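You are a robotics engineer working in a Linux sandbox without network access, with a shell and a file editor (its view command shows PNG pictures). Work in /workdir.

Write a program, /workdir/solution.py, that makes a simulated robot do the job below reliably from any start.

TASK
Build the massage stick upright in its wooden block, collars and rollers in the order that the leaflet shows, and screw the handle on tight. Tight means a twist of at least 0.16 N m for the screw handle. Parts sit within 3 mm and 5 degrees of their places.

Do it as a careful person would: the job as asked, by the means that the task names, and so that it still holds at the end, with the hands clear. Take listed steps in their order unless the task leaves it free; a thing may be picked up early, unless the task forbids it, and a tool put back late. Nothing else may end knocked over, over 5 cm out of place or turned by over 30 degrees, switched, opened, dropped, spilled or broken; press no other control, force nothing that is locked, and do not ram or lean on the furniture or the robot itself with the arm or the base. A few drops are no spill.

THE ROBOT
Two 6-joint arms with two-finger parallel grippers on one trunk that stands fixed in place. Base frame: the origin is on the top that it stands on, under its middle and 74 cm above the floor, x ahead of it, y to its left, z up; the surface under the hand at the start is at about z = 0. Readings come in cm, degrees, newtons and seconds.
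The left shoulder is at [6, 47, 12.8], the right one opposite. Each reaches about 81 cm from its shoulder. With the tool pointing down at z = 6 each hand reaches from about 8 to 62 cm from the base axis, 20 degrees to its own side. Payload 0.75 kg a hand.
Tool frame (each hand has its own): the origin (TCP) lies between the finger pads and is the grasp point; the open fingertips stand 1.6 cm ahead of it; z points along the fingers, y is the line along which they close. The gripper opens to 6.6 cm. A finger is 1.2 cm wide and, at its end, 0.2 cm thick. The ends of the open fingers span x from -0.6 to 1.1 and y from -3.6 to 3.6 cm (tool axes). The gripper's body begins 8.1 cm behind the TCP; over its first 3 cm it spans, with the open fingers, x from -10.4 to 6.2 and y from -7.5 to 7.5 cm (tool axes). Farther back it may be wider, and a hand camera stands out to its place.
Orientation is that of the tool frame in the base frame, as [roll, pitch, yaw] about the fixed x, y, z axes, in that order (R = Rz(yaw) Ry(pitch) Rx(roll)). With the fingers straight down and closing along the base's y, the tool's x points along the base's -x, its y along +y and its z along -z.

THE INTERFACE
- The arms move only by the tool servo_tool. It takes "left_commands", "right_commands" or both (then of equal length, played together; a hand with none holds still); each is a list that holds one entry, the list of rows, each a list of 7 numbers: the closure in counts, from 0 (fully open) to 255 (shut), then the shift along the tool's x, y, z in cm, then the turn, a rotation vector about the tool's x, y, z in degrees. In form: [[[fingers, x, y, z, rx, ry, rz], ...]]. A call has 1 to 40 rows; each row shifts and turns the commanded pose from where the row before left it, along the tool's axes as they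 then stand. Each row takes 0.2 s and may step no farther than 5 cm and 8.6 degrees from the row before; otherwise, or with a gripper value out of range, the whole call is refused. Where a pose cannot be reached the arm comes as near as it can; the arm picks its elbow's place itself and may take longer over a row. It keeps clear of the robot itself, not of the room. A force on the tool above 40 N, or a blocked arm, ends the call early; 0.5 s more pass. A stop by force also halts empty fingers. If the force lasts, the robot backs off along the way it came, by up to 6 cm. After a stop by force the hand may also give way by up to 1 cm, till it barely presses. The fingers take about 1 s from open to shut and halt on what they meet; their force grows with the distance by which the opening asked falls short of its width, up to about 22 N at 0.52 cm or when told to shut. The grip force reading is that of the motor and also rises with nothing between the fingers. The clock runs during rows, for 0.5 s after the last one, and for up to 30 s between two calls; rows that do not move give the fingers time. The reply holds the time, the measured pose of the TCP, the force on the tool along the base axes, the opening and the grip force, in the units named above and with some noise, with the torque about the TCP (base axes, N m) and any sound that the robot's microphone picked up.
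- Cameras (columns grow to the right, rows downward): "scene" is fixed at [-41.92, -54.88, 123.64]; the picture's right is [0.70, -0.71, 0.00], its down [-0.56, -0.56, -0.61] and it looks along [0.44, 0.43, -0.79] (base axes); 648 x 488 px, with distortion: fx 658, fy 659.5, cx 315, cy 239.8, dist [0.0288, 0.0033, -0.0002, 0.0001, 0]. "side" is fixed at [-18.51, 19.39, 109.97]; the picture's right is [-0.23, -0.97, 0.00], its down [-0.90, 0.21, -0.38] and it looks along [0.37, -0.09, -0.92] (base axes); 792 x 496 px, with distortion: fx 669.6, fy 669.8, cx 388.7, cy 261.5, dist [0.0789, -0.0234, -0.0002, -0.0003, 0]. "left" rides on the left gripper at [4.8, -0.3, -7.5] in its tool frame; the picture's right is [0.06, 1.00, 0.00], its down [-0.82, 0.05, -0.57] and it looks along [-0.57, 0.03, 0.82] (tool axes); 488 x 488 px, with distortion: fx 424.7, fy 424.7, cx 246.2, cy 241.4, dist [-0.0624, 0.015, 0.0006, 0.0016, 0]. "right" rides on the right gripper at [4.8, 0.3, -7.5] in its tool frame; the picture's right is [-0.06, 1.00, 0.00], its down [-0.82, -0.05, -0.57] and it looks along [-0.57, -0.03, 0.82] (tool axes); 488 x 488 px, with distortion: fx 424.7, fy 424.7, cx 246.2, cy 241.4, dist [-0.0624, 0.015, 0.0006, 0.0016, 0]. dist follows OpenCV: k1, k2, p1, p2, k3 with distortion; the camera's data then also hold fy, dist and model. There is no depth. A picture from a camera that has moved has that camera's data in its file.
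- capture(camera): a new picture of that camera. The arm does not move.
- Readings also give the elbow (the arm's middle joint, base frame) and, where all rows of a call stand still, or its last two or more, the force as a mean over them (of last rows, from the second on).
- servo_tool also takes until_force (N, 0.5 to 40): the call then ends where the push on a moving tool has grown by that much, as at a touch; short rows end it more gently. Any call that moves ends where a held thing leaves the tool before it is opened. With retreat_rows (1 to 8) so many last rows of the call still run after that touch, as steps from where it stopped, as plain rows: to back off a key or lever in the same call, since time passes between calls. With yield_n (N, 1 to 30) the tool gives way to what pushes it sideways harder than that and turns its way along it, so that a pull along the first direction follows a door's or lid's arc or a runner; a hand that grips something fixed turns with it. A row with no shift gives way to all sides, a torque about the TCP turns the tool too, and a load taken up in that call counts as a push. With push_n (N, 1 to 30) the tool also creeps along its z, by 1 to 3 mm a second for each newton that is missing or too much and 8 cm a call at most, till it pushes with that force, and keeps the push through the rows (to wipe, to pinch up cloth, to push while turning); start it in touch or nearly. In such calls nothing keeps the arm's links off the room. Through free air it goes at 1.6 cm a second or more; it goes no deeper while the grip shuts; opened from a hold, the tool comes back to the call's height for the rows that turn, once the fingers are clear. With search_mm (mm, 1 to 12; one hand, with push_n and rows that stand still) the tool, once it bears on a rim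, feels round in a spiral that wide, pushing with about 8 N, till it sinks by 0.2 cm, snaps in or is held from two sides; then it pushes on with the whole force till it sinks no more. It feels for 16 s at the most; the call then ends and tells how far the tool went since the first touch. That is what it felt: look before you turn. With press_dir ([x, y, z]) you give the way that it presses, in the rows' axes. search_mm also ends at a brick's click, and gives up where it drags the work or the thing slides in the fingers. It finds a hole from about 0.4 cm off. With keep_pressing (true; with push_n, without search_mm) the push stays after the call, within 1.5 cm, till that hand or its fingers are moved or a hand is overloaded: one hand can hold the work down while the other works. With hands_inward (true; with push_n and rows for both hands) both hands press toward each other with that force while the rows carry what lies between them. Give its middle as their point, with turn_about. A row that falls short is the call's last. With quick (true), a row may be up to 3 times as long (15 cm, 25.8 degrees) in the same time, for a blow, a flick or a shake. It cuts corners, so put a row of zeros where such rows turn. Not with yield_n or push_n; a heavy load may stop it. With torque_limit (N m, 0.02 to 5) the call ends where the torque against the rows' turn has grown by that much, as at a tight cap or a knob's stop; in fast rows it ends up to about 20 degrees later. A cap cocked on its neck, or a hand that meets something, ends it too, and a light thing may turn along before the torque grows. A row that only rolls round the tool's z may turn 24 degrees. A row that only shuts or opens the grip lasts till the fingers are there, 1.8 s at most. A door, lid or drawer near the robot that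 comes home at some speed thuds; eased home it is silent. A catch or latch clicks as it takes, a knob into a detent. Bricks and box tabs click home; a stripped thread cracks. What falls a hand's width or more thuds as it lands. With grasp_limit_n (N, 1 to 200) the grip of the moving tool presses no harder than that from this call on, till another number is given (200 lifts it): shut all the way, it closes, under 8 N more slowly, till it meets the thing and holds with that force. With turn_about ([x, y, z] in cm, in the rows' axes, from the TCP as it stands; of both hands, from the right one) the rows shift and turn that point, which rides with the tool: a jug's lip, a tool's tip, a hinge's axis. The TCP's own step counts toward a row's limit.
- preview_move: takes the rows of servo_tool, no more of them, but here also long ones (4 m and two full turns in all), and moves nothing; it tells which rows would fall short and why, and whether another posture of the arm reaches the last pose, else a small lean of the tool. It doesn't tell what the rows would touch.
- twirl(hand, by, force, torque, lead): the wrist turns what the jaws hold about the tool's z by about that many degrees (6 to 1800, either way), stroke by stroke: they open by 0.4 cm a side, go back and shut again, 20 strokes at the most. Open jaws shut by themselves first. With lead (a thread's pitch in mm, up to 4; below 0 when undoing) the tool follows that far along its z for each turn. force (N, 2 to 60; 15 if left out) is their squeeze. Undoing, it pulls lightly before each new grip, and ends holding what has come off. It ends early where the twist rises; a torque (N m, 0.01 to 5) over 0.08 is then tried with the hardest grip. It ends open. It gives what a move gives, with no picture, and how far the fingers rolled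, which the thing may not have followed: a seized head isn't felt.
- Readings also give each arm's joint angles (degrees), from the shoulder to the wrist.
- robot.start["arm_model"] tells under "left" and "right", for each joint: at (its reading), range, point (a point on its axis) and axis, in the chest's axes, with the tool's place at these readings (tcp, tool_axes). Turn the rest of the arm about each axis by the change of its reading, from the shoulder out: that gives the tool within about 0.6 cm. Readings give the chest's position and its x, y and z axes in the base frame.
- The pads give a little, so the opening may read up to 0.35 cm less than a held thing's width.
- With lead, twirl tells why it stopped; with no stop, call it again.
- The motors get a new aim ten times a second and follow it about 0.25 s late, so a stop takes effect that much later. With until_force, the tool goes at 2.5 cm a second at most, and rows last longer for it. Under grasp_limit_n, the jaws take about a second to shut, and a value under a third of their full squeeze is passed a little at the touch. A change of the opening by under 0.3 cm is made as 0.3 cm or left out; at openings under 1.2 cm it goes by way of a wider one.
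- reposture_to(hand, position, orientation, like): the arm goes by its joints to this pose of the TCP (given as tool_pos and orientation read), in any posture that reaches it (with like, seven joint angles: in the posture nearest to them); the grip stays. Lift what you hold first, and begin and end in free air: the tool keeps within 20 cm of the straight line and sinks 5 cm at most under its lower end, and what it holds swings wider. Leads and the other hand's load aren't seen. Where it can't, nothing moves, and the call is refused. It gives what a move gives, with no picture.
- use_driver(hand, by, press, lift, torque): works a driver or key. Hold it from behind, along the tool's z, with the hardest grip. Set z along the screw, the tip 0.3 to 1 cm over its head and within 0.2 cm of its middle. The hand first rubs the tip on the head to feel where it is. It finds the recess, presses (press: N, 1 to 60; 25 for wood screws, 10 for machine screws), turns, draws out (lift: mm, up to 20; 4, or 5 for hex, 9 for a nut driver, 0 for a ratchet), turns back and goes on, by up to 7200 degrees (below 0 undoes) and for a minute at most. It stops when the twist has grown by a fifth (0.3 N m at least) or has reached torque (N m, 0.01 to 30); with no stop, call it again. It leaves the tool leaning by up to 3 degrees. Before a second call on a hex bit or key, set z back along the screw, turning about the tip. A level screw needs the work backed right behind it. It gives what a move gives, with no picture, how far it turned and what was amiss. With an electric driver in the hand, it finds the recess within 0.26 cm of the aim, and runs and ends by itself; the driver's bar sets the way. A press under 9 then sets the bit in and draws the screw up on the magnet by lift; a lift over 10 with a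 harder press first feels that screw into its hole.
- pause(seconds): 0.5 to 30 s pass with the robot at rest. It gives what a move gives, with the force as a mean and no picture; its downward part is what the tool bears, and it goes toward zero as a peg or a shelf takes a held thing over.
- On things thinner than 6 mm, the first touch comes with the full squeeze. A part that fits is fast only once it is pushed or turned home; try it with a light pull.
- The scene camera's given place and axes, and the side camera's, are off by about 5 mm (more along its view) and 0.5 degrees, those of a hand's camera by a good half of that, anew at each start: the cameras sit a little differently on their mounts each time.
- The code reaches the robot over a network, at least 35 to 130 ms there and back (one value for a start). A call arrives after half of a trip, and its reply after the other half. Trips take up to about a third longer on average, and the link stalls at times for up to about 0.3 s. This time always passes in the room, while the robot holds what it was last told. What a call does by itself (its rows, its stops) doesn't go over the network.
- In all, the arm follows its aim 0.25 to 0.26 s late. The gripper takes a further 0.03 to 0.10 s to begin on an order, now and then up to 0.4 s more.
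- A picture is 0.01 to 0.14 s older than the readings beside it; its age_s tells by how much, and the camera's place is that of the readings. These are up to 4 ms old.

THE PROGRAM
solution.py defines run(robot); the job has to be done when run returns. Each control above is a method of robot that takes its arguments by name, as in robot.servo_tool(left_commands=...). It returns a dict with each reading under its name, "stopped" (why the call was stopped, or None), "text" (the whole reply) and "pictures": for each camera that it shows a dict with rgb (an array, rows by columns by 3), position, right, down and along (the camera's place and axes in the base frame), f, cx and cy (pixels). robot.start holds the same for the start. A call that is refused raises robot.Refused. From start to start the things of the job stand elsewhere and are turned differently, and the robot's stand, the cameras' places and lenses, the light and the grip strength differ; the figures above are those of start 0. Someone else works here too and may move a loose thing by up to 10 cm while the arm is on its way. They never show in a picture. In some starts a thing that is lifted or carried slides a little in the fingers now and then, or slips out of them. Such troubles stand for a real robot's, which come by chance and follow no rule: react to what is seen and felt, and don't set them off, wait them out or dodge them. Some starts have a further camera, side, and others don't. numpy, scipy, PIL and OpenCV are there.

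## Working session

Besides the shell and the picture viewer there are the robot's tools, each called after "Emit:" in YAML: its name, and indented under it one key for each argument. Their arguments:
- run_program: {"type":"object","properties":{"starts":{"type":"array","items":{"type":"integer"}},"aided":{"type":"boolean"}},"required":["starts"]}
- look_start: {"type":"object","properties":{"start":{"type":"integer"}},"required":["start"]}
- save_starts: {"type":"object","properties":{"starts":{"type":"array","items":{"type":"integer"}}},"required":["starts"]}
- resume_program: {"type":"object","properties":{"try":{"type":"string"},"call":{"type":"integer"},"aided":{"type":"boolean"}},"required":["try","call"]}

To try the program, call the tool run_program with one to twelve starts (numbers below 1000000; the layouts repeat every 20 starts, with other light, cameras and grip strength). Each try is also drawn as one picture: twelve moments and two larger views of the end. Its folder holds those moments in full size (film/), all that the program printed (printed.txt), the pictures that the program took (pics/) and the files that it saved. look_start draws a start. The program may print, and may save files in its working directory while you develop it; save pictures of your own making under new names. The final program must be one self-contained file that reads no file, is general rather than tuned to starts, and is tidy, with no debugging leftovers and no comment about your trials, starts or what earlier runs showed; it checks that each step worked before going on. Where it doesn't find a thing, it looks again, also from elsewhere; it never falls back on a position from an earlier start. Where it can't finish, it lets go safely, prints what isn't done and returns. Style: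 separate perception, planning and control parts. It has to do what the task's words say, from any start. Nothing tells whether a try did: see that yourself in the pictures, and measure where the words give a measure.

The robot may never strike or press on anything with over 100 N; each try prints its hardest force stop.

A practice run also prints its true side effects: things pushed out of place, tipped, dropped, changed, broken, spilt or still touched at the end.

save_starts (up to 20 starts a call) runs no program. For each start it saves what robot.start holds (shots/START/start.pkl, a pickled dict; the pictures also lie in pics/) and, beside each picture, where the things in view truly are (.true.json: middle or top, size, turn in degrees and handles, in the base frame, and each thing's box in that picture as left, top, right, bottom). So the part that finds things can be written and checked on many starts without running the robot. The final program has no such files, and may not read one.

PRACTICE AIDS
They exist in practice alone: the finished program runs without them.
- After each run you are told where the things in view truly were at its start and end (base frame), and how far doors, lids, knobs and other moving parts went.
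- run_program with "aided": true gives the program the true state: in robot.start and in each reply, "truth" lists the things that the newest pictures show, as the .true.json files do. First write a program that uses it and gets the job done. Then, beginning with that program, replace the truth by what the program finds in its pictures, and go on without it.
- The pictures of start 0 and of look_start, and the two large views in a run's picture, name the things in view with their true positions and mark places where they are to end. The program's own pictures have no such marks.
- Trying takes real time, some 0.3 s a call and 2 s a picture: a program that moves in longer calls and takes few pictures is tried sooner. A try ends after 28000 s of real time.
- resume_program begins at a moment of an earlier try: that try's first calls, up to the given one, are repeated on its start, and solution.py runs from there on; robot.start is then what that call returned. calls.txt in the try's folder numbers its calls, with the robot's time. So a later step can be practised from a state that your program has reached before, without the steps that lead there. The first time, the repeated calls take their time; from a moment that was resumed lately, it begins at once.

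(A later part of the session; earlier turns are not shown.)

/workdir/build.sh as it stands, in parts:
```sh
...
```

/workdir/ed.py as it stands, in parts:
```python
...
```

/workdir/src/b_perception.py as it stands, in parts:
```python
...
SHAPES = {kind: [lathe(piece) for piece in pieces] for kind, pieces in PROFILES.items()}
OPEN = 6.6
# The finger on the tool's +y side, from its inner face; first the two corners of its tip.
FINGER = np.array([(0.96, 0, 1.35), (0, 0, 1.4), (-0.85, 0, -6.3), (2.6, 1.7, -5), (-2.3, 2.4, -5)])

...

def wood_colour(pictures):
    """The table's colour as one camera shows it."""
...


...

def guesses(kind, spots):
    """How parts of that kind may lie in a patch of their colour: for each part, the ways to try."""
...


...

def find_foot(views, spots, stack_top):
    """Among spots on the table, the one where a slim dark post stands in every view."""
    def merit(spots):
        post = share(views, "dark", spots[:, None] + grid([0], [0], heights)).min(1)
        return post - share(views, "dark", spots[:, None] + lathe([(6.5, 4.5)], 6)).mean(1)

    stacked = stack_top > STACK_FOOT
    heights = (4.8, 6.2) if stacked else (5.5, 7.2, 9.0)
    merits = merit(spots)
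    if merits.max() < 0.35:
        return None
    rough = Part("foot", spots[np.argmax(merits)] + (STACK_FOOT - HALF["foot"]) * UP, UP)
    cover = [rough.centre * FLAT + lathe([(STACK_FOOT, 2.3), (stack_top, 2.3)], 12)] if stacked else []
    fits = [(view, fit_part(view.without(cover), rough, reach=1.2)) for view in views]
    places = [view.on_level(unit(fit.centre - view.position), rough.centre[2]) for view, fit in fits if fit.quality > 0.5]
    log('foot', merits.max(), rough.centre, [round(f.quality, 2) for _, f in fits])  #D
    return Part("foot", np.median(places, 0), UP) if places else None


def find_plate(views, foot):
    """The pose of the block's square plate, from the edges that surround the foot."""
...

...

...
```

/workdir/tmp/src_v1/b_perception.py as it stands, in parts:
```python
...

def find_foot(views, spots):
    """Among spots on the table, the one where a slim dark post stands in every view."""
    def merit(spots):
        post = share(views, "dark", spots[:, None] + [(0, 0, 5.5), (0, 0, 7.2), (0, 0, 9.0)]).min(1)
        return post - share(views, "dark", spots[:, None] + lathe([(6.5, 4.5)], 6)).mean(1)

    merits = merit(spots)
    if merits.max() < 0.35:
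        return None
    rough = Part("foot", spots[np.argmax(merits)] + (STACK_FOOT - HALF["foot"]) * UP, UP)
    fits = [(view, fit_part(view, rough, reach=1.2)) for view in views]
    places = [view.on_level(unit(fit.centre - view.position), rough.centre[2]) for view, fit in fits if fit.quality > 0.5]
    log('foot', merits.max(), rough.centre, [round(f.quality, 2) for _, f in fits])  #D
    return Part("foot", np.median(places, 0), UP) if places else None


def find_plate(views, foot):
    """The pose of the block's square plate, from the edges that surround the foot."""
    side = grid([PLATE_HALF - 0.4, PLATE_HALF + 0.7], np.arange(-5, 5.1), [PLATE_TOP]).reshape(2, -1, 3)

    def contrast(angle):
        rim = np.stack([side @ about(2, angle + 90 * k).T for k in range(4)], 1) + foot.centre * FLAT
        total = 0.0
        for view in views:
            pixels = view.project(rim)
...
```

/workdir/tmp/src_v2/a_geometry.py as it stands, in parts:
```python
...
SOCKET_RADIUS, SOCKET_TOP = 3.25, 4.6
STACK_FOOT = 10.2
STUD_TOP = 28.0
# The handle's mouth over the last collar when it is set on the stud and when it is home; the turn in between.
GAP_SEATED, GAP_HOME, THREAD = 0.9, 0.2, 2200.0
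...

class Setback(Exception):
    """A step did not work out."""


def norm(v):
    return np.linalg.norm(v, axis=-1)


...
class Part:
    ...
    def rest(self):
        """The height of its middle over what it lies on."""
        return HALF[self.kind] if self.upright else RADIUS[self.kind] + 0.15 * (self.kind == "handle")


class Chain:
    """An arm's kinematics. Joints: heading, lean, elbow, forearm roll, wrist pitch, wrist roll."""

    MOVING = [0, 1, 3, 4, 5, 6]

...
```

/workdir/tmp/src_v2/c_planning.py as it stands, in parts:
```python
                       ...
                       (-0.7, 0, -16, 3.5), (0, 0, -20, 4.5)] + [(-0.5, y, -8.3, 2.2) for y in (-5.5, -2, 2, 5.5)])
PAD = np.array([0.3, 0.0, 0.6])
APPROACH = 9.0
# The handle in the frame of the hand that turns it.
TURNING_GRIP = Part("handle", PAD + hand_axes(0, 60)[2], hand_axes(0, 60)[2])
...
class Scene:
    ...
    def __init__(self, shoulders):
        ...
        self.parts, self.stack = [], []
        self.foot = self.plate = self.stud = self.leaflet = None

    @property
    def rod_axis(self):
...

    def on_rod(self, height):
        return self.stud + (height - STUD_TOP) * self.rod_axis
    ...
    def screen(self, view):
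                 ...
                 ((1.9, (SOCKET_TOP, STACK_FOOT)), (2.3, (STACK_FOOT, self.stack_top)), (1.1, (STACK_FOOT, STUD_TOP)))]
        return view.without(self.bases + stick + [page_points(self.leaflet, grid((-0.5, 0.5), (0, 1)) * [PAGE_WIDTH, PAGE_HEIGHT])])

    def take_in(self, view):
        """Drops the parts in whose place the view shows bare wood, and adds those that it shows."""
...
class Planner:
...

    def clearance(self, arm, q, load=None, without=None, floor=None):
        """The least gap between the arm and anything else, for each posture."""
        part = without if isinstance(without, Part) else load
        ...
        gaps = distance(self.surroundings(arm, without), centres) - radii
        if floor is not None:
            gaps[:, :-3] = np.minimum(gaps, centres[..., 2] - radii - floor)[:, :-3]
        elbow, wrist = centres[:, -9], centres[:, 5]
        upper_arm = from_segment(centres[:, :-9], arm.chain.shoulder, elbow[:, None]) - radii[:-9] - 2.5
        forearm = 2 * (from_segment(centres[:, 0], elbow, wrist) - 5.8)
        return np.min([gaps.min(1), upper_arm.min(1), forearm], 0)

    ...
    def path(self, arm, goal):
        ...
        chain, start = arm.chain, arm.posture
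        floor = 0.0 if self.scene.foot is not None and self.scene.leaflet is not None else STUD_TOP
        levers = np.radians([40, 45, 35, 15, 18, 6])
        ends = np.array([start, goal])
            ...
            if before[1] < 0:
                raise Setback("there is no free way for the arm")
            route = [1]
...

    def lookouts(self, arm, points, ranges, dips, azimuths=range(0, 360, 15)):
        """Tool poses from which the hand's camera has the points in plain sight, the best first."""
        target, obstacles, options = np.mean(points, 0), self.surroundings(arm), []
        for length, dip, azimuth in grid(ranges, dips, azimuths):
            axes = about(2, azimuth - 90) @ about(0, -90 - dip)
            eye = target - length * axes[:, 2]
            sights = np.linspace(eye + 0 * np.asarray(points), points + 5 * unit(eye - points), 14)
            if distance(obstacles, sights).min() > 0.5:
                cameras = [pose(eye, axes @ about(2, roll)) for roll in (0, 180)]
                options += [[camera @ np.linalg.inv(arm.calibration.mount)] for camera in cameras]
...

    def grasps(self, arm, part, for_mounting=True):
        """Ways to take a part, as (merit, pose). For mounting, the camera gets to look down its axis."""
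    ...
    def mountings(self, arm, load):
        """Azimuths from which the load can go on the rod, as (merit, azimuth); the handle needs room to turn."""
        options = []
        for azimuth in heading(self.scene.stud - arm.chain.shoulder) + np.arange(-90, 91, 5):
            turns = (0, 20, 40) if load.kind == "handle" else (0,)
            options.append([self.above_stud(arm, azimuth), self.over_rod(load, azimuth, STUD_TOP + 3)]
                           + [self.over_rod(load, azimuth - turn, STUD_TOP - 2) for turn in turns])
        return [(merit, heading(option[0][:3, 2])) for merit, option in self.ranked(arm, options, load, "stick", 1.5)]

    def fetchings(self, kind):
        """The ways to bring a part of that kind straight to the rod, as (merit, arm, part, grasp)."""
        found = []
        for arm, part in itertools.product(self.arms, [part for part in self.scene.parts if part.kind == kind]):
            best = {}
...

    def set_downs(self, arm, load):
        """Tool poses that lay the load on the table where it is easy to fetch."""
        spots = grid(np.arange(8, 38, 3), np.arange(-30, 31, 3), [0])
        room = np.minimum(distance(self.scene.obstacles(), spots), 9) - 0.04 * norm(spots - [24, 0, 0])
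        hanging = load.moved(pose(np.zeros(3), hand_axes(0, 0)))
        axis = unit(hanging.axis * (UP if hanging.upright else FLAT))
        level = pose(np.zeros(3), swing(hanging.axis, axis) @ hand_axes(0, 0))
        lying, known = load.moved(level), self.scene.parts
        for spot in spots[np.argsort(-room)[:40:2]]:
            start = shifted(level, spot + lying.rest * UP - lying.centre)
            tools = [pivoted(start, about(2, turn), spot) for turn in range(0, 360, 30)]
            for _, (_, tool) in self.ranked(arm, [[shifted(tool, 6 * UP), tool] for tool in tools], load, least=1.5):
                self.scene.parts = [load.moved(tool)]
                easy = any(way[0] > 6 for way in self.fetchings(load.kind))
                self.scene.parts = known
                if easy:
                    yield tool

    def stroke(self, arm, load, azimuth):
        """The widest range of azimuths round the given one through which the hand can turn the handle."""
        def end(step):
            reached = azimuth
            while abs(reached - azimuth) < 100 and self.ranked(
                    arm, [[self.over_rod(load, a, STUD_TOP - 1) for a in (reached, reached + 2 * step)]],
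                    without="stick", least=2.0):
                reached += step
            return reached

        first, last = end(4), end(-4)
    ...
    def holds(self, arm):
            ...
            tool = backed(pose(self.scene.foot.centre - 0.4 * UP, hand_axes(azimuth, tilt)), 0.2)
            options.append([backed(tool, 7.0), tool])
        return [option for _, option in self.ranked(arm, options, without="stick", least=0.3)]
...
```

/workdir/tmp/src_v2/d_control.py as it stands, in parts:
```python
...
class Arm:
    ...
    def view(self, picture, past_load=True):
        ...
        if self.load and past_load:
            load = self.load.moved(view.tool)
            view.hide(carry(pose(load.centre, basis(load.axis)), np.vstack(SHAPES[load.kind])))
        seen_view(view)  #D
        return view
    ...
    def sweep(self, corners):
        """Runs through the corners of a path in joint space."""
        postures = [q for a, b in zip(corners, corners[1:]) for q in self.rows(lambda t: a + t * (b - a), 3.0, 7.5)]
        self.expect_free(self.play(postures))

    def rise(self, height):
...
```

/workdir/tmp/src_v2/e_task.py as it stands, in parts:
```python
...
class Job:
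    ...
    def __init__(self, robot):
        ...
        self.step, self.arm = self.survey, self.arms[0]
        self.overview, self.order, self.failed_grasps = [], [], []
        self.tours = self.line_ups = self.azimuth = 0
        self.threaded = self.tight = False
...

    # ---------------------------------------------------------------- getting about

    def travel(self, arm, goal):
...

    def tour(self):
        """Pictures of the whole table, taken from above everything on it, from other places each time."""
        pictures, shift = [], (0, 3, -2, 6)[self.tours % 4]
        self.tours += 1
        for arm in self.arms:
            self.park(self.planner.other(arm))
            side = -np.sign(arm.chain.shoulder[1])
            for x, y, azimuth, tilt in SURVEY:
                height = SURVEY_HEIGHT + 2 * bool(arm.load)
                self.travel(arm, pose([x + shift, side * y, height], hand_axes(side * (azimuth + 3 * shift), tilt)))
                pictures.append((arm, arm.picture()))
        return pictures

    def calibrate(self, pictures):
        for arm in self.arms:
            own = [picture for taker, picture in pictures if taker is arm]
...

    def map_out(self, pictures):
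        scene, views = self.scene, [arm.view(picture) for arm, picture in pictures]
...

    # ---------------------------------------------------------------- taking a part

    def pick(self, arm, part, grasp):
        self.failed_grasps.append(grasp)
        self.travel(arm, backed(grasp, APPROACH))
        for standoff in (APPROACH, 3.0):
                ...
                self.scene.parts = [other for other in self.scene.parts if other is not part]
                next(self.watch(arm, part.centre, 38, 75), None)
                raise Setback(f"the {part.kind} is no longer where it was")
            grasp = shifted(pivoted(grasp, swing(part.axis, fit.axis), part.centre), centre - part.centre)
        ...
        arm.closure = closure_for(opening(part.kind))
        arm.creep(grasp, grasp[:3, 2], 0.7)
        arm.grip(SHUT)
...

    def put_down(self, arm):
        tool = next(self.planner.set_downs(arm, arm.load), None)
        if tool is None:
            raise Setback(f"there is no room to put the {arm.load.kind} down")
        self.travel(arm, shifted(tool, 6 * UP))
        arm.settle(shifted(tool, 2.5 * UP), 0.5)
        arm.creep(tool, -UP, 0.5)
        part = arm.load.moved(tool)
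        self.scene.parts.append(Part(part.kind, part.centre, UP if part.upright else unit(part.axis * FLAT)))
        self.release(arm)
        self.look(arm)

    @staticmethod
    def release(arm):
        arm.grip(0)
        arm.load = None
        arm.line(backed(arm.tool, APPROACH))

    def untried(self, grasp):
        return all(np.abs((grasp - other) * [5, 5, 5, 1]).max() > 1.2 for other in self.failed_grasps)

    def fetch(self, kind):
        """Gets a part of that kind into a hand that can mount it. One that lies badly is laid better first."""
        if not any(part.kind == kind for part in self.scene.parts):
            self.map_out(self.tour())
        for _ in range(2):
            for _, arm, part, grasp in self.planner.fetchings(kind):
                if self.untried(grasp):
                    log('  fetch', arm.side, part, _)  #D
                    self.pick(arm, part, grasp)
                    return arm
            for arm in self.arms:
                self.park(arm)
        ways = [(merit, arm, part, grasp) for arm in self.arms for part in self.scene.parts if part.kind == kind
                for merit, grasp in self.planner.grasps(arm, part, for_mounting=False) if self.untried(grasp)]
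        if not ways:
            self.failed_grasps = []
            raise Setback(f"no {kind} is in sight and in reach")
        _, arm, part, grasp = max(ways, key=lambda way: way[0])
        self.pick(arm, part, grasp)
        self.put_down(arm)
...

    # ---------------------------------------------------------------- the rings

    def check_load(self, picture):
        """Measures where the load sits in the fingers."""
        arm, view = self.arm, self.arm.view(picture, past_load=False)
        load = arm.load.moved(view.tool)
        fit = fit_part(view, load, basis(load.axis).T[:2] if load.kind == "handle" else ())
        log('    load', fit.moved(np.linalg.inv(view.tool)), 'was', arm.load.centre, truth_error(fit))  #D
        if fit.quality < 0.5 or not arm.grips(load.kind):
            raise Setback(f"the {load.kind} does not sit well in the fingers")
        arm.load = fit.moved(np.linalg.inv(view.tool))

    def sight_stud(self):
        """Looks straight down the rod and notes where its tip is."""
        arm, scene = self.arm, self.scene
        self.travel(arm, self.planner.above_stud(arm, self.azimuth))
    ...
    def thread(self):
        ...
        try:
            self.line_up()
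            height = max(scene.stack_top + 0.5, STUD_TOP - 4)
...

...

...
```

```bash
cd /workdir && python3 - <<'E'
from ed import *
rep('''def guesses(kind, spots):''','''def bore_merit(view, ring):
    """How well the two rims of the bore's chamfer lie on edges of the picture."""
    half = HALF[ring.kind] * np.sign(ring.axis @ (view.position - ring.centre))
    rims = [(z, radius + side) for side in (-0.05, 0.05) for z, radius in ((half, 0.71), (half - 0.15 * np.sign(half), 0.56))]
    inner, outer = sample(view.grey, view.project(carry(pose(ring.centre, basis(ring.axis)), lathe(rims)))).reshape(2, -1)
    return np.tanh(12 * np.abs(outer - inner) / (outer + inner + 0.1)).mean()


def fit_load(view, load):
    """A part between the fingers, which may have slid, and swung about the line from pad to pad."""
    def swung(part, angles):
        return [Part(part.kind, part.centre, rotation(angle * view.tool[:3, 1]) @ part.axis) for angle in angles]

    fit = max((fit_part(view, guess) for guess in swung(load, range(-60, 61, 20))), key=lambda fit: fit.quality)
    for angles in (range(-80, 81, 2), range(-8, 9)):
        fit = fit_part(view, max(swung(fit, angles), key=lambda ring: bore_merit(view, ring)), reach=0.3)
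    return fit


def guesses(kind, spots):''')
E
cat > tmp/w6.py <<'E'
import sys,time; sys.path.insert(0,'/workdir/tmp')
from w4 import *
Part=G['Part']
def held(V,S,n):
    v=mk(V,n); s=S[n]; v.clear=np.ones_like(v.clear)
    for f in G['fingers'](s['width']+.1): v.hide(G['carry'](v.tool,f))
    return v
if __name__=='__main__':
  for run in sys.argv[1:]:
    V,S=load(run)
    ns=[int(l[1:l.index(']')]) for l in open(f'runs/{run}/log.txt') if '  load ' in l]
    for n in ns:
        s=S[n]
        if not s['load'] or s['load'][0]=='handle': continue
        v=held(V,S,n); L=Part(*s['load']).moved(v.tool); t0=time.time()
        f=G['fit_load'](v,L); dt=time.time()-t0
        t=min([t for t in s['truth'] if f.kind in t['name']],key=lambda t:norm(f.centre-t['centre']))
        l=f.moved(np.linalg.inv(v.tool))
        print(run[9:],n,f.kind[:4],'tilt %.0f true %d'%(np.degrees(np.arccos(abs(f.axis[2]))),t['tilt']),'in hand %.0f was %.0f'%(np.degrees(np.arctan2(l.axis[0],-l.axis[2])),np.degrees(np.arctan2(s['load'][2][0],-s['load'][2][2]))),'q %.2f bore %.2f'%(f.quality,G['bore_merit'](v,f)),f.centre-t['centre'],'%.1fs'%dt)
E
python3 tmp/w6.py 017_start22 017_start36 017_start30
```

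```text
22 64 coll tilt 30 true 29 in hand 25 was 26 q 1.00 bore 0.75 [-0.24 -0.12 -0.01] 0.2s
22 69 coll tilt 1 true 1 in hand 26 was 26 q 1.00 bore 0.78 [-0.25 -0.16  0.06] 0.2s
22 99 knob tilt 29 true 30 in hand 26 was 26 q 0.97 bore 0.89 [-0.23 -0.09  0.03] 0.1s
22 104 knob tilt 2 true 1 in hand 27 was 26 q 1.00 bore 0.84 [-0.31 -0.1   0.03] 0.1s
22 132 smoo tilt 29 true 30 in hand 27 was 26 q 0.94 bore 0.79 [-0.34 -0.07  0.1 ] 0.2s
22 136 smoo tilt 1 true 0 in hand 27 was 26 q 0.92 bore 0.81 [-0.28 -0.07  0.13] 0.2s
22 166 ribb tilt 29 true 29 in hand 26 was 26 q 0.98 bore 0.81 [-0.33 -0.09  0.18] 0.2s
22 171 ribb tilt 1 true 1 in hand 25 was 26 q 1.00 bore 0.82 [-0.23 -0.19  0.2 ] 0.2s
22 203 ribb tilt 19 true 19 in hand 36 was 36 q 1.00 bore 0.78 [-0.11 -0.06  0.16] 0.2s
22 207 ribb tilt 1 true 1 in hand 36 was 36 q 1.00 bore 0.83 [-0.23 -0.07  0.23] 0.2s
22 238 smoo tilt 8 true 9 in hand 47 was 26 q 0.88 bore 0.80 [-0.28 -0.02 -0.01] 0.2s
22 243 smoo tilt 21 true 20 in hand 47 was 26 q 0.91 bore 0.83 [-0.36  0.03  0.05] 0.2s
22 253 smoo tilt 19 true 9 in hand 36 was 26 q 0.67 bore 0.73 [-0.37  0.29 -0.44] 0.2s
22 257 smoo tilt 22 true 21 in hand 47 was 26 q 0.90 bore 0.79 [-0.31 -0.02 -0.02] 0.2s
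22 269 smoo tilt 8 true 9 in hand 47 was 26 q 0.57 bore 0.88 [-0.44 -0.08 -0.05] 0.2s
22 296 smoo tilt 28 true 30 in hand 28 was 26 q 0.73 bore 0.81 [-0.41 -0.01  0.  ] 0.2s
22 300 smoo tilt 2 true 1 in hand 28 was 26 q 0.93 bore 0.81 [-0.3  -0.01  0.02] 0.2s
22 328 knob tilt 19 true 18 in hand 35 was 36 q 1.00 bore 0.92 [-0.38 -0.   -0.09] 0.1s
22 333 knob tilt 1 true 1 in hand 35 was 36 q 1.00 bore 0.88 [-0.37  0.05 -0.07] 0.1s
22 361 coll tilt 32 true 28 in hand 22 was 26 q 1.00 bore 0.70 [-0.21 -0.15  0.06] 0.2s
22 367 coll tilt 1 true 1 in hand 24 was 26 q 1.00 bore 0.79 [-0.18 -0.16  0.1 ] 0.2s
36 62 coll tilt 27 true 29 in hand 28 was 26 q 1.00 bore 0.72 [-0.61 -0.02  0.12] 0.2s
36 67 coll tilt 2 true 1 in hand 28 was 26 q 0.97 bore 0.59 [-0.58  0.05  0.06] 0.2s
36 97 knob tilt 30 true 29 in hand 25 was 26 q 0.98 bore 0.87 [-0.55  0.09  0.11] 0.1s
36 102 knob tilt 1 true 1 in hand 26 was 26 q 0.98 bore 0.82 [-0.57  0.05  0.02] 0.1s
36 134 smoo tilt 31 true 29 in hand 24 was 26 q 0.98 bore 0.87 [-0.51  0.13  0.07] 0.2s
36 140 smoo tilt 1 true 1 in hand 26 was 26 q 1.00 bore 0.84 [-0.52  0.05  0.1 ] 0.2s
36 170 ribb tilt 29 true 29 in hand 26 was 26 q 1.00 bore 0.87 [-0.65  0.05  0.15] 0.2s
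36 174 ribb tilt 1 true 0 in hand 25 was 26 q 1.00 bore 0.77 [-0.53  0.02  0.21] 0.2s
36 203 ribb tilt 18 true 19 in hand 73 was 26 q 0.86 bore 0.82 [-0.45  0.09 -0.04] 0.2s
36 209 ribb tilt 47 true 48 in hand 73 was 26 q 0.86 bore 0.70 [-0.39  0.07  0.05] 0.2s
36 280 smoo tilt 22 true 19 in hand 33 was 36 q 0.92 bore 0.76 [-0.44  0.06 -0.08] 0.2s
36 283 smoo tilt 23 true 19 in hand 32 was 36 q 0.94 bore 0.75 [-0.47  0.09 -0.07] 0.2s
36 288 smoo tilt 3 true 2 in hand 33 was 36 q 0.92 bore 0.79 [-0.44  0.04  0.03] 0.2s
36 299 smoo tilt 19 true 19 in hand 36 was 36 q 0.87 bore 0.84 [-0.45  0.02  0.02] 0.2s
36 301 smoo tilt 22 true 19 in hand 33 was 36 q 0.85 bore 0.79 [-0.48  0.04 -0.06] 0.2s
36 306 smoo tilt 1 true 2 in hand 35 was 36 q 0.92 bore 0.89 [-0.47  0.08  0.01] 0.2s
30 63 coll tilt 35 true 28 in hand 19 was 26 q 0.98 bore 0.47 [ 0.   -0.15  0.19] 0.2s
30 67 coll tilt 1 true 1 in hand 27 was 26 q 0.98 bore 0.67 [-0.07 -0.02  0.17] 0.2s
30 96 knob tilt 18 true 18 in hand 36 was 36 q 1.00 bore 0.87 [-0.44  0.12 -0.02] 0.1s
30 101 knob tilt 1 true 1 in hand 36 was 36 q 1.00 bore 0.92 [-0.35  0.08  0.  ] 0.1s
30 129 smoo tilt 31 true 30 in hand 25 was 26 q 1.00 bore 0.79 [ 0.22  0.15 -0.05] 0.2s
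30 134 smoo tilt 1 true 1 in hand 26 was 26 q 0.84 bore 0.79 [0.18 0.03 0.02] 0.2s
30 167 ribb tilt 29 true 29 in hand 26 was 26 q 1.00 bore 0.82 [0.1  0.16 0.09] 0.2s
30 171 ribb tilt 1 true 1 in hand 26 was 26 q 0.97 bore 0.82 [0.22 0.01 0.09] 0.2s
30 203 ribb tilt 29 true 29 in hand 26 was 26 q 1.00 bore 0.82 [0.04 0.16 0.  ] 0.2s
30 208 ribb tilt 1 true 1 in hand 26 was 26 q 0.98 bore 0.80 [ 0.2  -0.02  0.12] 0.2s
30 238 smoo tilt 29 true 29 in hand 26 was 26 q 1.00 bore 0.82 [ 0.25  0.09 -0.01] 0.2s
30 244 smoo tilt 1 true 1 in hand 26 was 26 q 1.00 bore 0.86 [ 0.19  0.03 -0.03] 0.2s
30 273 knob tilt 17 true 19 in hand 38 was 36 q 0.98 bore 0.84 [ 0.23  0.14 -0.25] 0.1s
30 278 knob tilt 2 true 1 in hand 34 was 36 q 1.00 bore 0.83 [ 0.12  0.1  -0.04] 0.1s
30 309 coll tilt 30 true 19 in hand 25 was 36 q 1.00 bore 0.69 [0.21 0.08 0.03] 0.2s
30 314 coll tilt 8 true 1 in hand 28 was 36 q 1.00 bore 0.80 [0.15 0.04 0.03] 0.2s
```

```bash
cd /workdir && python3 - <<'E'
from ed import *
# ---- perception
between('def fit_load(view, load):','def guesses','''def fit_load(view, load):
    """A part between the fingers, which may have slid, and swung about the line from pad to pad."""
    def swung(part, angles, centre):
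        return [part.moved(pivoted(np.eye(4), rotation(angle * view.tool[:3, 1]), centre)) for angle in angles]

    fits = [fit_part(view, guess, basis(guess.axis).T[:2] if load.kind == "handle" else ())
            for guess in swung(load, (0, -20, 20, -40, 40, -60, 60), carry(view.tool, PAD))]
    fit = max(fits, key=lambda fit: fit.quality)
    if load.kind == "handle":
        return fit if fit.quality > fits[0].quality + 0.1 else fits[0]
    for angles in (range(-80, 81, 2), range(-8, 9)):
        fit = fit_part(view, max(swung(fit, angles, fit.centre), key=lambda ring: bore_merit(view, ring)), reach=0.3)
    if HALF[load.kind] * norm(np.cross(fit.axis, load.axis)) < 0.1:
        fit.axis = load.axis
    return fit


''')
rep('''PAD = np.array([0.3, 0.0, 0.6])
''','')
rep('''OPEN = 6.6
''','''OPEN = 6.6
PAD = np.array([0.3, 0.0, 0.6])
''')
between('def find_foot(views','def find_plate','''def find_foot(views, spots):
    """Among spots on the table, the one where a slim dark post stands in every view."""
    post = share(views, "dark", spots[:, None] + grid([0], [0], (5.5, 7.2, 9.0))).min(1)
    merits = post - share(views, "dark", spots[:, None] + lathe([(6.5, 4.5)], 6)).mean(1)
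    if merits.max() < 0.35:
        return None
    rough = Part("foot", spots[np.argmax(merits)] + FOOT_MIDDLE * UP, UP)
    fits = [(view, fit_part(view, rough, reach=1.2)) for view in views]
    places = [view.on_level(unit(fit.centre - view.position), FOOT_MIDDLE) for view, fit in fits if fit.quality > 0.5]
    log('foot', merits.max(), rough.centre, [round(f.quality, 2) for _, f in fits])  #D
    return Part("foot", np.median(places, 0), UP) if places else None


def find_stacked_foot(views, spots, stack_top):
    """Among spots on the table, the one where a column of that height hides the wood in every view."""
    heights = np.linspace(6.0, stack_top - 0.5, 6)
    around = share(views, "wood", spots[:, None] + lathe([(height, 4.0) for height in heights], 6)).mean(1)
    merits = around - 2 * share(views, "wood", spots[:, None] + grid([0], [0], heights)).max(1)
    log('stacked foot', merits.max(), spots[np.argmax(merits)])  #D
    peak = (merits > merits.max() - 0.1) & (norm(spots - spots[np.argmax(merits)]) < 3)
    return Part("foot", spots[peak].mean(0) + FOOT_MIDDLE * UP, UP) if merits.max() > 0.25 else None


''')
rep('''STACK_FOOT = 10.2
''','''STACK_FOOT = 10.2
FOOT_MIDDLE = STACK_FOOT - HALF["foot"]
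''')
E
cat > tmp/w7.py <<'E'
import sys,time; sys.path.insert(0,'/workdir/tmp')
from w4 import *
for run,a,b,top in (('017_start29',316,356,25.6),('017_start29',362,402,25.6),('017_start29',455,495,25.6),('017_start29',497,537,25.6),('017_start36',227,267,18.4),('017_start36',3,44,10.2)):
    V,S=load(run); vs=[mk(V,n) for n in V if a<n<b]
    spots=G['grid'](np.arange(2,26,.6),np.arange(-2,22,.6),[0])
    print(len(vs),G['find_stacked_foot'](vs,spots,top),S[max(n for n in S if n<(310 if run[-1]=='9' else 220))]['foot'])
    far=spots[norm(spots-[13,10,0])>4]; G['find_stacked_foot'](vs,far,top)
E
python3 tmp/w7.py
```

```text
[0] stacked foot 0.75 [12.8 11.2  0. ]
18 Part(kind='foot', centre=array([12.8, 10.2,  7.4]), axis=array([0., 0., 1.]), quality=1.0) [12.78 10.03  7.4 ]
[0] stacked foot -0.25 [ 3.2 -2.   0. ]
[0] stacked foot 0.69 [13.4  8.8  0. ]
18 Part(kind='foot', centre=array([12.5 ,  9.85,  7.4 ]), axis=array([0., 0., 1.]), quality=1.0) [12.78 10.03  7.4 ]
[0] stacked foot -0.32 [3.2 5.2 0. ]
[0] stacked foot 0.74 [14.   9.4  0. ]
18 Part(kind='foot', centre=array([13.1, 10.3,  7.4]), axis=array([0., 0., 1.]), quality=1.0) [12.78 10.03  7.4 ]
[0] stacked foot -0.31 [3.8 1.6 0. ]
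[0] stacked foot 0.76 [12.8 11.2  0. ]
18 Part(kind='foot', centre=array([13.1 , 10.45,  7.4 ]), axis=array([0., 0., 1.]), quality=1.0) [12.78 10.03  7.4 ]
[0] stacked foot -0.26 [ 2.6 -2.   0. ]
[0] stacked foot 0.74 [12.2 10.   0. ]
18 Part(kind='foot', centre=array([12.56,  9.64,  7.4 ]), axis=array([0., 0., 1.]), quality=1.0) [12.91 10.02  7.4 ]
[0] stacked foot 0.48 [ 4.4 -0.2  0. ]
[0] stacked foot 0.96 [13.4 10.   0. ]
17 Part(kind='foot', centre=array([13.16,  9.52,  7.4 ]), axis=array([0., 0., 1.]), quality=1.0) [12.91 10.02  7.4 ]
[0] stacked foot 0.55 [ 3.8 -2.   0. ]
```

```bash
cd /workdir && cat tmp/u4.py && python3 - <<'E'
from ed import *
between('def find_foot(views','def find_plate','''def find_foot(views, spots, stack_top):
    """Among spots on the table, the one where a slim column of that height hides the wood in every view."""
    heights = np.linspace(6.0, stack_top - 0.5, 6)
    around = share(views, "wood", spots[:, None] + lathe([(height, 4.0) for height in heights], 6)).mean(1)
    merits = around - 2 * share(views, "wood", spots[:, None] + grid([0], [0], heights)).max(1)
    log('foot', merits.max(), spots[np.argmax(merits)], np.max(merits * (norm(spots - spots[np.argmax(merits)]) > 4)))  #D
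    if merits.max() < 0.4:
        return None
    peak = (merits > merits.max() - 0.1) & (norm(spots - spots[np.argmax(merits)]) < 3)
    foot = Part("foot", spots[peak].mean(0) + FOOT_MIDDLE * UP, UP)
    if stack_top > STACK_FOOT:
        return foot
    fits = [(view, fit_part(view, foot, reach=1.2)) for view in views]
    places = [view.on_level(unit(fit.centre - view.position), FOOT_MIDDLE) for view, fit in fits if fit.quality > 0.5]
    return Part("foot", np.median(places, 0), UP) if places else None


''')

# ---- planning
rep('''        self.foot = self.plate = self.stud = self.leaflet = None
''','''        self.foot = self.plate = self.stud = self.leaflet = None
        self.mapped = False
''')
rep('''    def on_rod(self, height):''','''    def count(self, kind):
        return sum(part.kind == kind for part in self.parts)

    def on_rod(self, height):''')
rep('''        return view.without(self.bases + stick + [page_points(self.leaflet, grid((-0.5, 0.5), (0, 1)) * [PAGE_WIDTH, PAGE_HEIGHT])])
''','''        page = page_points(self.leaflet, grid((-PAGE_WIDTH / 2, PAGE_WIDTH / 2), (0, PAGE_HEIGHT)))
        return view.without(self.bases + stick + [page])
''')
rep('''    def clearance(self, arm, q, load=None, without=None, floor=None):
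        """The least gap between the arm and anything else, for each posture."""''','''    def clearance(self, arm, q, load=None, without=None, floor=-np.inf):
        """The least gap between the arm and anything else, for each posture."""''')
rep('''        if floor is not None:
            gaps[:, :-3] = np.minimum(gaps, centres[..., 2] - radii - floor)[:, :-3]
''','''        heights = centres[..., 2] - radii
        table = np.minimum(heights[:, :len(HAND_BALLS)].min(1), heights[:, :-3].min(1) - floor)
''')
rep('''np.min([gaps.min(1), upper_arm.min(1), forearm], 0)''','''np.min([gaps.min(1), table, upper_arm.min(1), forearm], 0)''')
rep('''        floor = 0.0 if self.scene.foot is not None and self.scene.leaflet is not None else STUD_TOP
''','''        floor = 0.0 if self.scene.mapped else STUD_TOP
''')
E
python3 - <<'E'
import sys; sys.path.insert(0,'/workdir')
from replay import *
G=fresh(); globals().update(G)
for t in (-75,-62,-50,-45,-40,-30,26,30,36,40):
    print(t,(HAND_BALLS[:,:3]@hand_axes(0,t).T)[:,2].__sub__(HAND_BALLS[:,3]).min())
E
```

```text
import sys; sys.path.insert(0,'.')
from replay import *
for s in sys.argv[1:]:
    g=replay(f'016_start{s}',44,False); print(s,g['REC'][0]['chest axes'][0],g['REC'][0]['chest position'],[(p.kind,p.centre.round(1).tolist(),round(p.quality,2)) for p in g['JOB'].scene.parts])
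-75 -4.26248418799627
-62 -2.170670702721615
-50 -0.21131689379067753
-45 0.5920310216782978
-40 1.3786962574877815
-30 2.8782032302755094
26 3.5245077306475485
30 2.5958946838994894
36 1.1533083893463782
40 0.16530581396994526
```

```bash
cd /workdir && python3 - <<'E'
from ed import *
between('    def set_downs(self, arm, load):','    def stroke(','''    def set_downs(self, arm, load):
        """Tool poses that lay the load on the table, as flat as the hand can, where it is easy to fetch."""
        def hanging(tilt):
            return load.moved(pose(np.zeros(3), hand_axes(0, tilt)))

        lying = load.kind == "handle"
        tilt = (min if lying else max)(range(-44, 37, 2), key=lambda tilt: abs(hanging(tilt).axis[2]))
        low = min(surface(hanging(tilt))[:, 2].min(), (FINGER[:2] @ hand_axes(0, tilt)[2]).min() - 0.2)
        level = pose(-hanging(tilt).centre * FLAT - low * UP, hand_axes(0, tilt))
        spots = grid(np.arange(8, 38, 3), np.arange(-30, 31, 3), [0])
        room = np.minimum(distance(self.scene.obstacles(), spots), 9) - 0.04 * norm(spots - [24, 0, 0])
        for spot in spots[np.argsort(-room)[:40:2]]:
            tools = [pose(spot, about(2, turn)) @ level for turn in range(0, 360, 30)]
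            for _, (_, tool) in self.ranked(arm, [[shifted(tool, 6 * UP), tool] for tool in tools], load, least=1.5):
                if any(way[0] > 6 for way in self.fetchings([load.moved(tool).settled()])):
                    yield tool

''')
rep('''    def fetchings(self, kind):
        """The ways to bring a part of that kind straight to the rod, as (merit, arm, part, grasp)."""
        found = []
        for arm, part in itertools.product(self.arms, [part for part in self.scene.parts if part.kind == kind]):''','''    def fetchings(self, parts):
        """The ways to bring one of the parts straight to the rod, as (merit, arm, part, grasp)."""
        found = []
        for arm, part in itertools.product(self.arms, parts):''')
rep('''    def count(self, kind):
        return sum(part.kind == kind for part in self.parts)
''','''    def loose(self, kind):
        return [part for part in self.parts if part.kind == kind]
''')
rep('''        return HALF[self.kind] if self.upright else RADIUS[self.kind] + 0.15 * (self.kind == "handle")
''','''        return HALF[self.kind] if self.upright else RADIUS[self.kind] + 0.15 * (self.kind == "handle")

    def settled(self):
        """As it comes to lie on the table: a ring on its face, the handle on its side."""
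        part = Part(self.kind, self.centre * FLAT, unit(self.axis * FLAT) if self.kind == "handle" else UP)
        return part.moved(pose(part.rest * UP))
''')
rep('''def wood_colour(pictures):''','''def surface(part):
    return carry(pose(part.centre, basis(part.axis)), np.vstack(SHAPES[part.kind]))


def wood_colour(pictures):''')
rep('''            load = self.load.moved(view.tool)
            view.hide(carry(pose(load.centre, basis(load.axis)), np.vstack(SHAPES[load.kind])))
''','''            view.hide(surface(self.load.moved(view.tool)))
''')
rep('''    def grasps(self, arm, part, for_mounting=True):''','''    def search_spots(self):
        """Spots that cover as much of the table as the hands can reach."""
        spots = grid(range(-9, 58, 6), range(-60, 61, 6), [1])
        reach = np.min([norm((spots - arm.chain.shoulder) * FLAT) for arm in self.arms], 0)
        return spots[(distance(self.scene.obstacles(), spots) > 0) & (reach < 64)]

    def grasps(self, arm, part, for_mounting=True):''')
rep('''        """The widest range of azimuths round the given one through which the hand can turn the handle."""
        def end(step):
            reached = azimuth
            while abs(reached - azimuth) < 100 and self.ranked(
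                    arm, [[self.over_rod(load, a, STUD_TOP - 1) for a in (reached, reached + 2 * step)]],
                    without="stick", least=2.0):
                reached += step
            return reached
''','''        """The widest range of azimuths round the given one in which the hand can turn the handle and leave it."""
        def possible(*azimuths):
            tools = [backed(self.over_rod(load, a, STUD_TOP - 1), back) for a in azimuths for back in (0, CLEAR_OF)]
            return self.ranked(arm, [tools], without="stick", least=2.0)

        def end(step):
            reached = azimuth
            while abs(reached - azimuth) < 100 and possible(reached, reached + 2 * step):
                reached += step
            return reached
''')
rep('''APPROACH = 9.0
''','''APPROACH, CLEAR_OF = 9.0, 6.0
''')

# ---- control
rep('''        """Runs through the corners of a path in joint space."""
        postures = [q for a, b in zip(corners, corners[1:]) for q in self.rows(lambda t: a + t * (b - a), 3.0, 7.5)]
        self.expect_free(self.play(postures))
''','''        """Runs through the corners of a path in joint space, and a little way back if it is stopped."""
        postures = [q for a, b in zip(corners, corners[1:]) for q in self.rows(lambda t: a + t * (b - a), 3.0, 7.5)]
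        stopped = self.play(postures)
        if stopped:
            passed = [corners[0]] + postures[:np.argmin(norm(postures - self.posture))]
            self.play(self.rows(lambda t: self.posture + t * (passed[-2:][0] - self.posture), 2.0, 6.0))
        self.expect_free(stopped)
''')
E
grep -n "" src/e_task.py | sed -n '30,135p' | head -5
```

```text
30:
31:    @property
32:    def helper(self):
33:        return self.planner.other(self.arm)
34:
```

```bash
cd /workdir && python3 - <<'E'
from ed import *
rep('APPROACH, CLEAR_OF = 9.0, 6.0','APPROACH, RETREAT = 9.0, 7.0')
rep('(0, CLEAR_OF)','(0, RETREAT)')
rep('[backed(tool, 7.0), tool]','[backed(tool, RETREAT), tool]')
rep('''class Setback(Exception):
    """A step did not work out."""
''','''class Setback(Exception):
    """A step did not work out."""


class NoWay(Setback):
    """No free path leads to a pose."""
''')
rep('raise Setback("there is no free way for the arm")','raise NoWay("there is no free way for the arm")')
rep('''        """Azimuths from which the load can go on the rod, as (merit, azimuth); the handle needs room to turn."""
        options = []
''','''        """Azimuths from which the load can go on the rod, as (merit, azimuth); the handle needs room to turn."""
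        tilt, leeway = (60, 14) if load.kind == "handle" else (30, 48)
        if load.axis @ hand_axes(0, tilt)[2] < np.cos(np.radians(leeway)) or norm(load.centre - PAD) > 2.5:
            return []
        options = []
''')
rep('''    def take_in(self, view):''','''    def shows(self, view, spots):
        """For each spot of the table, whether the view shows all round it."""
        return sample(self.screen(view).clear, view.project(spots[:, None] + lathe([(0, 1.5), (0, 5)], 8))).min(1) > 0.5

    def take_in(self, view):''')
rep('''    def lookouts(self, arm, points, ranges, dips, azimuths=range(0, 360, 15)):
        """Tool poses from which the hand's camera has the points in plain sight, the best first."""
        target, obstacles, options = np.mean(points, 0), self.surroundings(arm), []
        for length, dip, azimuth in grid(ranges, dips, azimuths):
            axes = about(2, azimuth - 90) @ about(0, -90 - dip)
            eye = target - length * axes[:, 2]
            sights = np.linspace(eye + 0 * np.asarray(points), points + 5 * unit(eye - points), 14)
            if distance(obstacles, sights).min() > 0.5:
''','''    def lookouts(self, arm, point, length, dips, azimuths=range(0, 360, 10)):
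        """Tool poses from which the hand's camera has the point in plain sight, the best first."""
        obstacles, options = self.surroundings(arm), []
        for dip, azimuth in grid(dips, azimuths):
            axes = about(2, azimuth - 90) @ about(0, -90 - dip)
            eye = point - length * axes[:, 2]
            if distance(obstacles, np.linspace(eye, point - 5 * axes[:, 2], 14)).min() > 0.5:
''')

rep('''        self.overview, self.order, self.failed_grasps = [], [], []
''','''        self.order, self.failures = [], []
''')
rep('''    # ---------------------------------------------------------------- getting about
''','''    @property
    def mount(self):
        return self.seat_handle if self.missing == ["handle"] else self.thread

    # ---------------------------------------------------------------- getting about

    def nearest_first(self, point):
        return sorted(self.arms, key=lambda arm: norm(arm.chain.shoulder - point))
''')
between('    def tour(self):','    def calibrate(self, pictures)','''    def tour(self):
        """Pictures of the whole table, taken from above everything on it, from other places each time."""
        pictures, shift = [], (0, 2, -2, 4)[self.tours % 4]
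        self.tours, self.scene.mapped = self.tours + 1, False
        for arm in self.arms:
            self.park(self.planner.other(arm))
            side, height = -np.sign(arm.chain.shoulder[1]), SURVEY_HEIGHT + 2 * bool(arm.load)
            for x, y, azimuth, tilt in SURVEY:
                tool = pose([x + shift, side * y, height], hand_axes(side * (azimuth + 3 * shift), tilt))
                if self.planner.ranked(arm, [[tool]], arm.load, spare=1.0):
                    self.travel(arm, tool)
                    pictures.append((arm, arm.picture()))
        return pictures

''')
between('    def map_out(self, pictures):','    # ---------------------------------------------------------------- taking a part','''    def map_out(self, views):
        scene, spots = self.scene, grid(np.arange(-5, 50, 0.8), np.arange(-45, 45, 0.8), [0])
        foot = find_foot(views, spots[distance(scene.fixtures + easel(scene.leaflet), spots) > 4], scene.stack_top)
        if foot is None:
            raise Setback("the block is not in sight")
        scene.foot, scene.plate, scene.stud = foot, find_plate(views, foot), foot.centre * FLAT + STUD_TOP * UP
        scene.parts, scene.mapped = [], True
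        for view in views:
            scene.take_in(view)
        check_scene(scene)  #D

    def survey(self):
        for arm in self.arms:
            arm.rise(SURVEY_HEIGHT)
        pictures = self.tour()
        self.calibrate(pictures)
        views = [arm.view(picture) for arm, picture in pictures]
        self.scene.leaflet = find_leaflet(views, grid(range(10, 60, 3), range(-51, 52, 3), range(120, 241, 10)))
        if self.scene.leaflet is None:
            raise Setback("the leaflet is not in sight")
        self.map_out(views)
        self.order, self.step = self.read_order(views), self.thread
        log('ORDER', ''.join(k[0] for k in self.order))  #D

    def resurvey(self):
        self.map_out([arm.view(picture) for arm, picture in self.tour()])
        self.step = self.mount

    def read_order(self, views):
        """Reads the leaflet's panels, and goes closer to those that have not been seen well."""
        scene, eyes = self.scene, []
        for _ in range(12):
            place = scene.leaflet
            rollers = [read_roller(views, place, middle) for middle in ROLLER_PANELS]
            wanted = [DISC] if disc_merit(views, place) < 0.35 else ROLLER_PANELS[[not kind for kind in rollers]]
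            if not len(wanted):
                return ["collar"] + rollers + ["collar", "handle"]
            point, azimuths = page_points(place, wanted)[0], place[2] + np.arange(140, 221, 20)
            lookouts = [(arm, tool) for arm in self.nearest_first(point)
                        for tool in self.planner.lookouts(arm, point, 36, (35, 55), azimuths)
                        if all(norm(tool[:3, 3] - eye) > 3 for eye in eyes)]
            for arm, tool in lookouts[:1]:
                eyes.append(tool[:3, 3])
                self.travel(arm, tool)
                views.append(self.look(arm))
                better = find_leaflet(views, place + grid(range(-4, 5, 2), range(-12, 13, 2), (-6, 0, 6)))
                scene.leaflet = place if better is None else better
        raise Setback("the leaflet could not be read")

    def watch(self, arm, point, length, dips):
        """Views of a point from up to three sides, each taken only when it is asked for."""
        eyes = []
        for tool in self.planner.lookouts(arm, point, length, dips):
            eye = carry(tool, arm.calibration.mount[:3, 3])
            if len(eyes) < 3 and all(norm(eye - other) > 5 for other in eyes):
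                eyes.append(eye)
                with suppress(NoWay):
                    self.travel(arm, tool)
                    yield self.look(arm)

    def search(self):
        """Looks over the table, outwards from the working hand, till every part that is missing is known."""
        scene, spots = self.scene, self.planner.search_spots()
        spots = spots[np.argsort(norm(spots - self.arm.tool[:3, 3]))]
        while len(spots) and any(len(scene.loose(kind)) < self.missing.count(kind) for kind in self.missing):
            spot, spots = spots[0], spots[1:]
            for arm in self.nearest_first(spot):
                if view := next(self.watch(arm, spot, 40, (55, 75)), None):
                    spots = spots[~scene.shows(view, spots)]
                    log('  search', arm.side, spot, len(spots), [part.kind for part in scene.parts])  #D
                    break

''')
rep('''        spots = grid(range(-9, 58, 6), range(-60, 61, 6), [1])
''','''        spots = grid(range(-9, 58, 6), range(-60, 61, 6), [1]) + self.random.uniform(-3, 3, 3) * FLAT
''')
rep('''        self.failed_grasps.append(grasp)
        self.travel''','''        self.arm = arm
        self.failures.append(grasp)
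        self.travel''')
rep('''                next(self.watch(arm, part.centre, 38, 75), None)
''','')
rep('self.failed_grasps','self.failures',0)
between('    def put_down(self, arm):','    # ---------------------------------------------------------------- the rings','''    def put_down(self, arm):
        tool = next(filter(self.untried, self.planner.set_downs(arm, arm.load)), None)
        if tool is None:
            raise Setback(f"there is no room to put the {arm.load.kind} down")
        self.failures.append(tool)
        self.travel(arm, shifted(tool, 6 * UP))
        arm.settle(shifted(tool, 2.5 * UP), 0.5)
        arm.creep(tool, -UP, 0.5)
        self.failures.pop()
        self.scene.parts.append(arm.load.moved(tool).settled())
        self.release(arm)
        self.look(arm)

    @staticmethod
    def release(arm):
        arm.grip(0)
        arm.load = None
        arm.line(backed(arm.tool, RETREAT))

    def untried(self, tool):
        return all(np.abs((tool - other) * [5, 5, 5, 1]).max() > 1.2 for other in self.failures)

    def fetch(self, kind):
        """Gets a part of that kind into a hand that can mount it. One that lies badly is laid better first."""
        for _ in range(2):
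            for _, arm, part, grasp in self.planner.fetchings(self.scene.loose(kind)):
                if self.untried(grasp):
                    log('  fetch', arm.side, part, _)  #D
                    self.pick(arm, part, grasp)
                    return
            for arm in self.arms:
                self.park(arm)
        ways = [(merit, arm, part, grasp) for arm in self.arms for part in self.scene.loose(kind)
                for merit, grasp in self.planner.grasps(arm, part, for_mounting=False) if self.untried(grasp)]
        if not ways:
            self.failures = []
            raise Setback(f"no {kind} is in sight and in reach")
        self.pick(*max(ways, key=lambda way: way[0])[1:])
        self.put_down(self.arm)
        raise Setback(f"the {kind} had to be laid elsewhere")

    def take_next(self):
        """Gets the next part into a hand. One that has failed to go on a few times is taken afresh."""
        if self.arm.load and (self.line_ups >= 3 or not self.planner.mountings(self.arm, self.arm.load)):
            self.put_down(self.arm)
        if not self.arm.load:
            self.line_ups = 0
            self.search()
            self.fetch(self.missing[0])

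''')
between('    def check_load(self, picture):','    def sight_stud','''    def check_load(self, picture):
        """Measures where the load sits in the fingers."""
        arm, view = self.arm, self.arm.view(picture, past_load=False)
        load = arm.load.moved(view.tool)
        fit = fit_load(view, load)
        log('    load', fit.moved(np.linalg.inv(view.tool)), 'was', arm.load.centre, truth_error(fit))  #D
        if fit.quality < 0.45 or not arm.grips(load.kind):
            raise Setback(f"the {load.kind} does not sit well in the fingers")
        arm.load = as_load(fit, view.tool)
        if norm(np.cross(fit.axis, load.axis)) > 0.22:
            raise Setback(f"the {load.kind} has swung in the fingers")

''')
rep('''        self.map_out(self.tour())
        raise Setback("the rod's tip is not in sight")''','''        self.step = self.resurvey
        raise Setback("the rod's tip is not in sight")''')
rep('if height > STUD_TOP - 0.9:','if height > STUD_TOP - 1.5:')
rep('''self.watch(self.arm, place.centre, 28, 40)):
            self.map_out(self.tour())
            if not self.threaded or [part.kind for part in scene.parts].count(kind) >= self.missing.count(kind):
                self.step = self.thread
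                raise Setback(f"the {kind} is not on the rod")
''','''self.watch(self.arm, place.centre, 28, (40,))):
            self.search()
            if not self.threaded or len(scene.loose(kind)) >= self.missing.count(kind):
                self.step = self.thread
                raise Setback(f"the {kind} is not on the rod")
''')
rep('''        self.step = self.seat_handle if self.missing == ["handle"] else self.thread

''','''        self.step = self.mount

''')
rep('top + UP, 20, 29))','top + UP, 20, (29,)))')
rep('arm.creep(grasp, grasp[:3, 2], 0.7)','arm.creep(grasp, grasp[:3, 2], 0.7, 2.5)')
between('''        self.line_up()
        log('   over\'''','''        scene.stack.append("handle")
        load, arm.load''','''        try:
            self.line_up()
            log('   over', truth_of('screw handle'), truth_of('rod'))  #D
            arm.creep(planner.over_rod(arm.load, self.azimuth, STUD_TOP - 1.5), -scene.rod_axis, 0.25, 0.7)
            gap = self.measure_gap()
            log('   GAP', gap, arm.load.moved(arm.tool).mouth, truth_of('screw handle'))  #D
            if gap is None or gap > GAP_SEATED + 0.3 or not arm.grips("handle"):
                raise Setback("the handle did not go onto the stud")
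        except Setback:
            over_stud = norm((arm.load.moved(arm.tool).mouth - scene.stud) * FLAT) < 1.0
            if over_stud and arm.grips("handle"):
                arm.settle(shifted(arm.tool, 3 * UP), 0.5)
            elif over_stud:
                scene.stack.append("handle")
                arm.load, self.step = None, self.inspect
            raise
        handle = arm.load.moved(arm.tool)
''')
rep('backed(planner.over_rod(load, first, mouth[2]), APPROACH))','backed(planner.over_rod(load, first, mouth[2]), RETREAT))')
between('''        for arm in self.arms:
            with suppress(Setback):
                if arm.load:''','def run(robot):\n    job','''        for _ in range(3):
            with suppress(Setback):
                if self.arm.load:
                    self.put_down(self.arm)
        for arm in self.arms:
            with suppress(Setback):
                self.park(arm)


''')
E
./build.sh; cat tmp/t6.py
```

```text
import sys,time; sys.path.insert(0,'.')
from lib import load as ld
exec(open('solution.py').read())
class FR:
    def __init__(s,st): s.start=st
    def capture(s,camera): return s.start
def put(arm,q):
    t=arm.chain.tool(q); arm.link.reply=dict(arm.link.reply); arm.link.reply[arm.side+'_tool_pos']=t[:3,3]; arm.link.reply[arm.side+'_orientation']=Rotation.from_matrix(t[:3,:3]).as_euler('xyz',True)
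Arm.play=lambda s,p,**k: put(s,p[-1])
def setup(s):
    st,T=ld(s); j=Job(FR(st)); sc=j.scene
    y=[2.5,5,5,0,7.5,10,10,10,10,10,0,10,0,10,0,0,10,5,10,7.5][s]
    sc.foot=Part('foot',np.array([13.5,y,7.4]),UP); sc.plate=pose([13.5,y,0]); sc.stud=np.array([13.5,y,28.])
    for t in T:
        if t['name']=='leaflet': c=np.array(t['centre'])+9.65*towards(t['yaw']-90); sc.leaflet=np.array([c[0],c[1],t['yaw']+270])
        for k in RINGS+('handle',):
            if k in t['name'] and 'rod' not in t['name']: sc.parts.append(Part(k,np.array(t['centre']),towards(t['yaw']) if k=='handle' else UP))
    return j
if __name__=='__main__':
  j=setup(0); a=j.arms[1]
  for x,y,az,ti in SURVEY:
    q=a.chain.solve(pose([x,y,36.],hand_axes(az,ti))); print(q.round(),j.planner.clearance(a,q[None],floor=28))
  log=lambda *a:None
  for s in range(20):
    j=setup(s); t0=time.time(); out=[]
    for a in j.arms: a.rise(36)
    for a in j.arms: j.park(a)
    for k in RINGS+('handle',):
        F=j.planner.fetchings(k)
        for p in j.scene.parts:
            if p.kind==k:
                f=[f for f in F if f[2] is p]
                out.append(f"{k[0]}{f[0][1].side[0]}{f[0][0]:.1f}" if f else f"{k[0]} NONE {p.centre} {[[round(m,1) for m,g in j.planner.grasps(a,p,False)[:1]] for a in j.arms]}")
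    if F:
        _,a,p,g=F[0]; l=as_load(p,g); az=j.planner.mountings(a,l)[0][1]; j.scene.parts=[]; h=j.planner.holds(j.planner.other(a))
        out.append(f"az {az:.0f} {np.round(j.planner.stroke(a,l,az))} hold {len(h)} {j.planner.other(a).chain.solve(h[0][1]).round() if h else ''}")
    print(s,' '.join(out),round(time.time()-t0,1))
```

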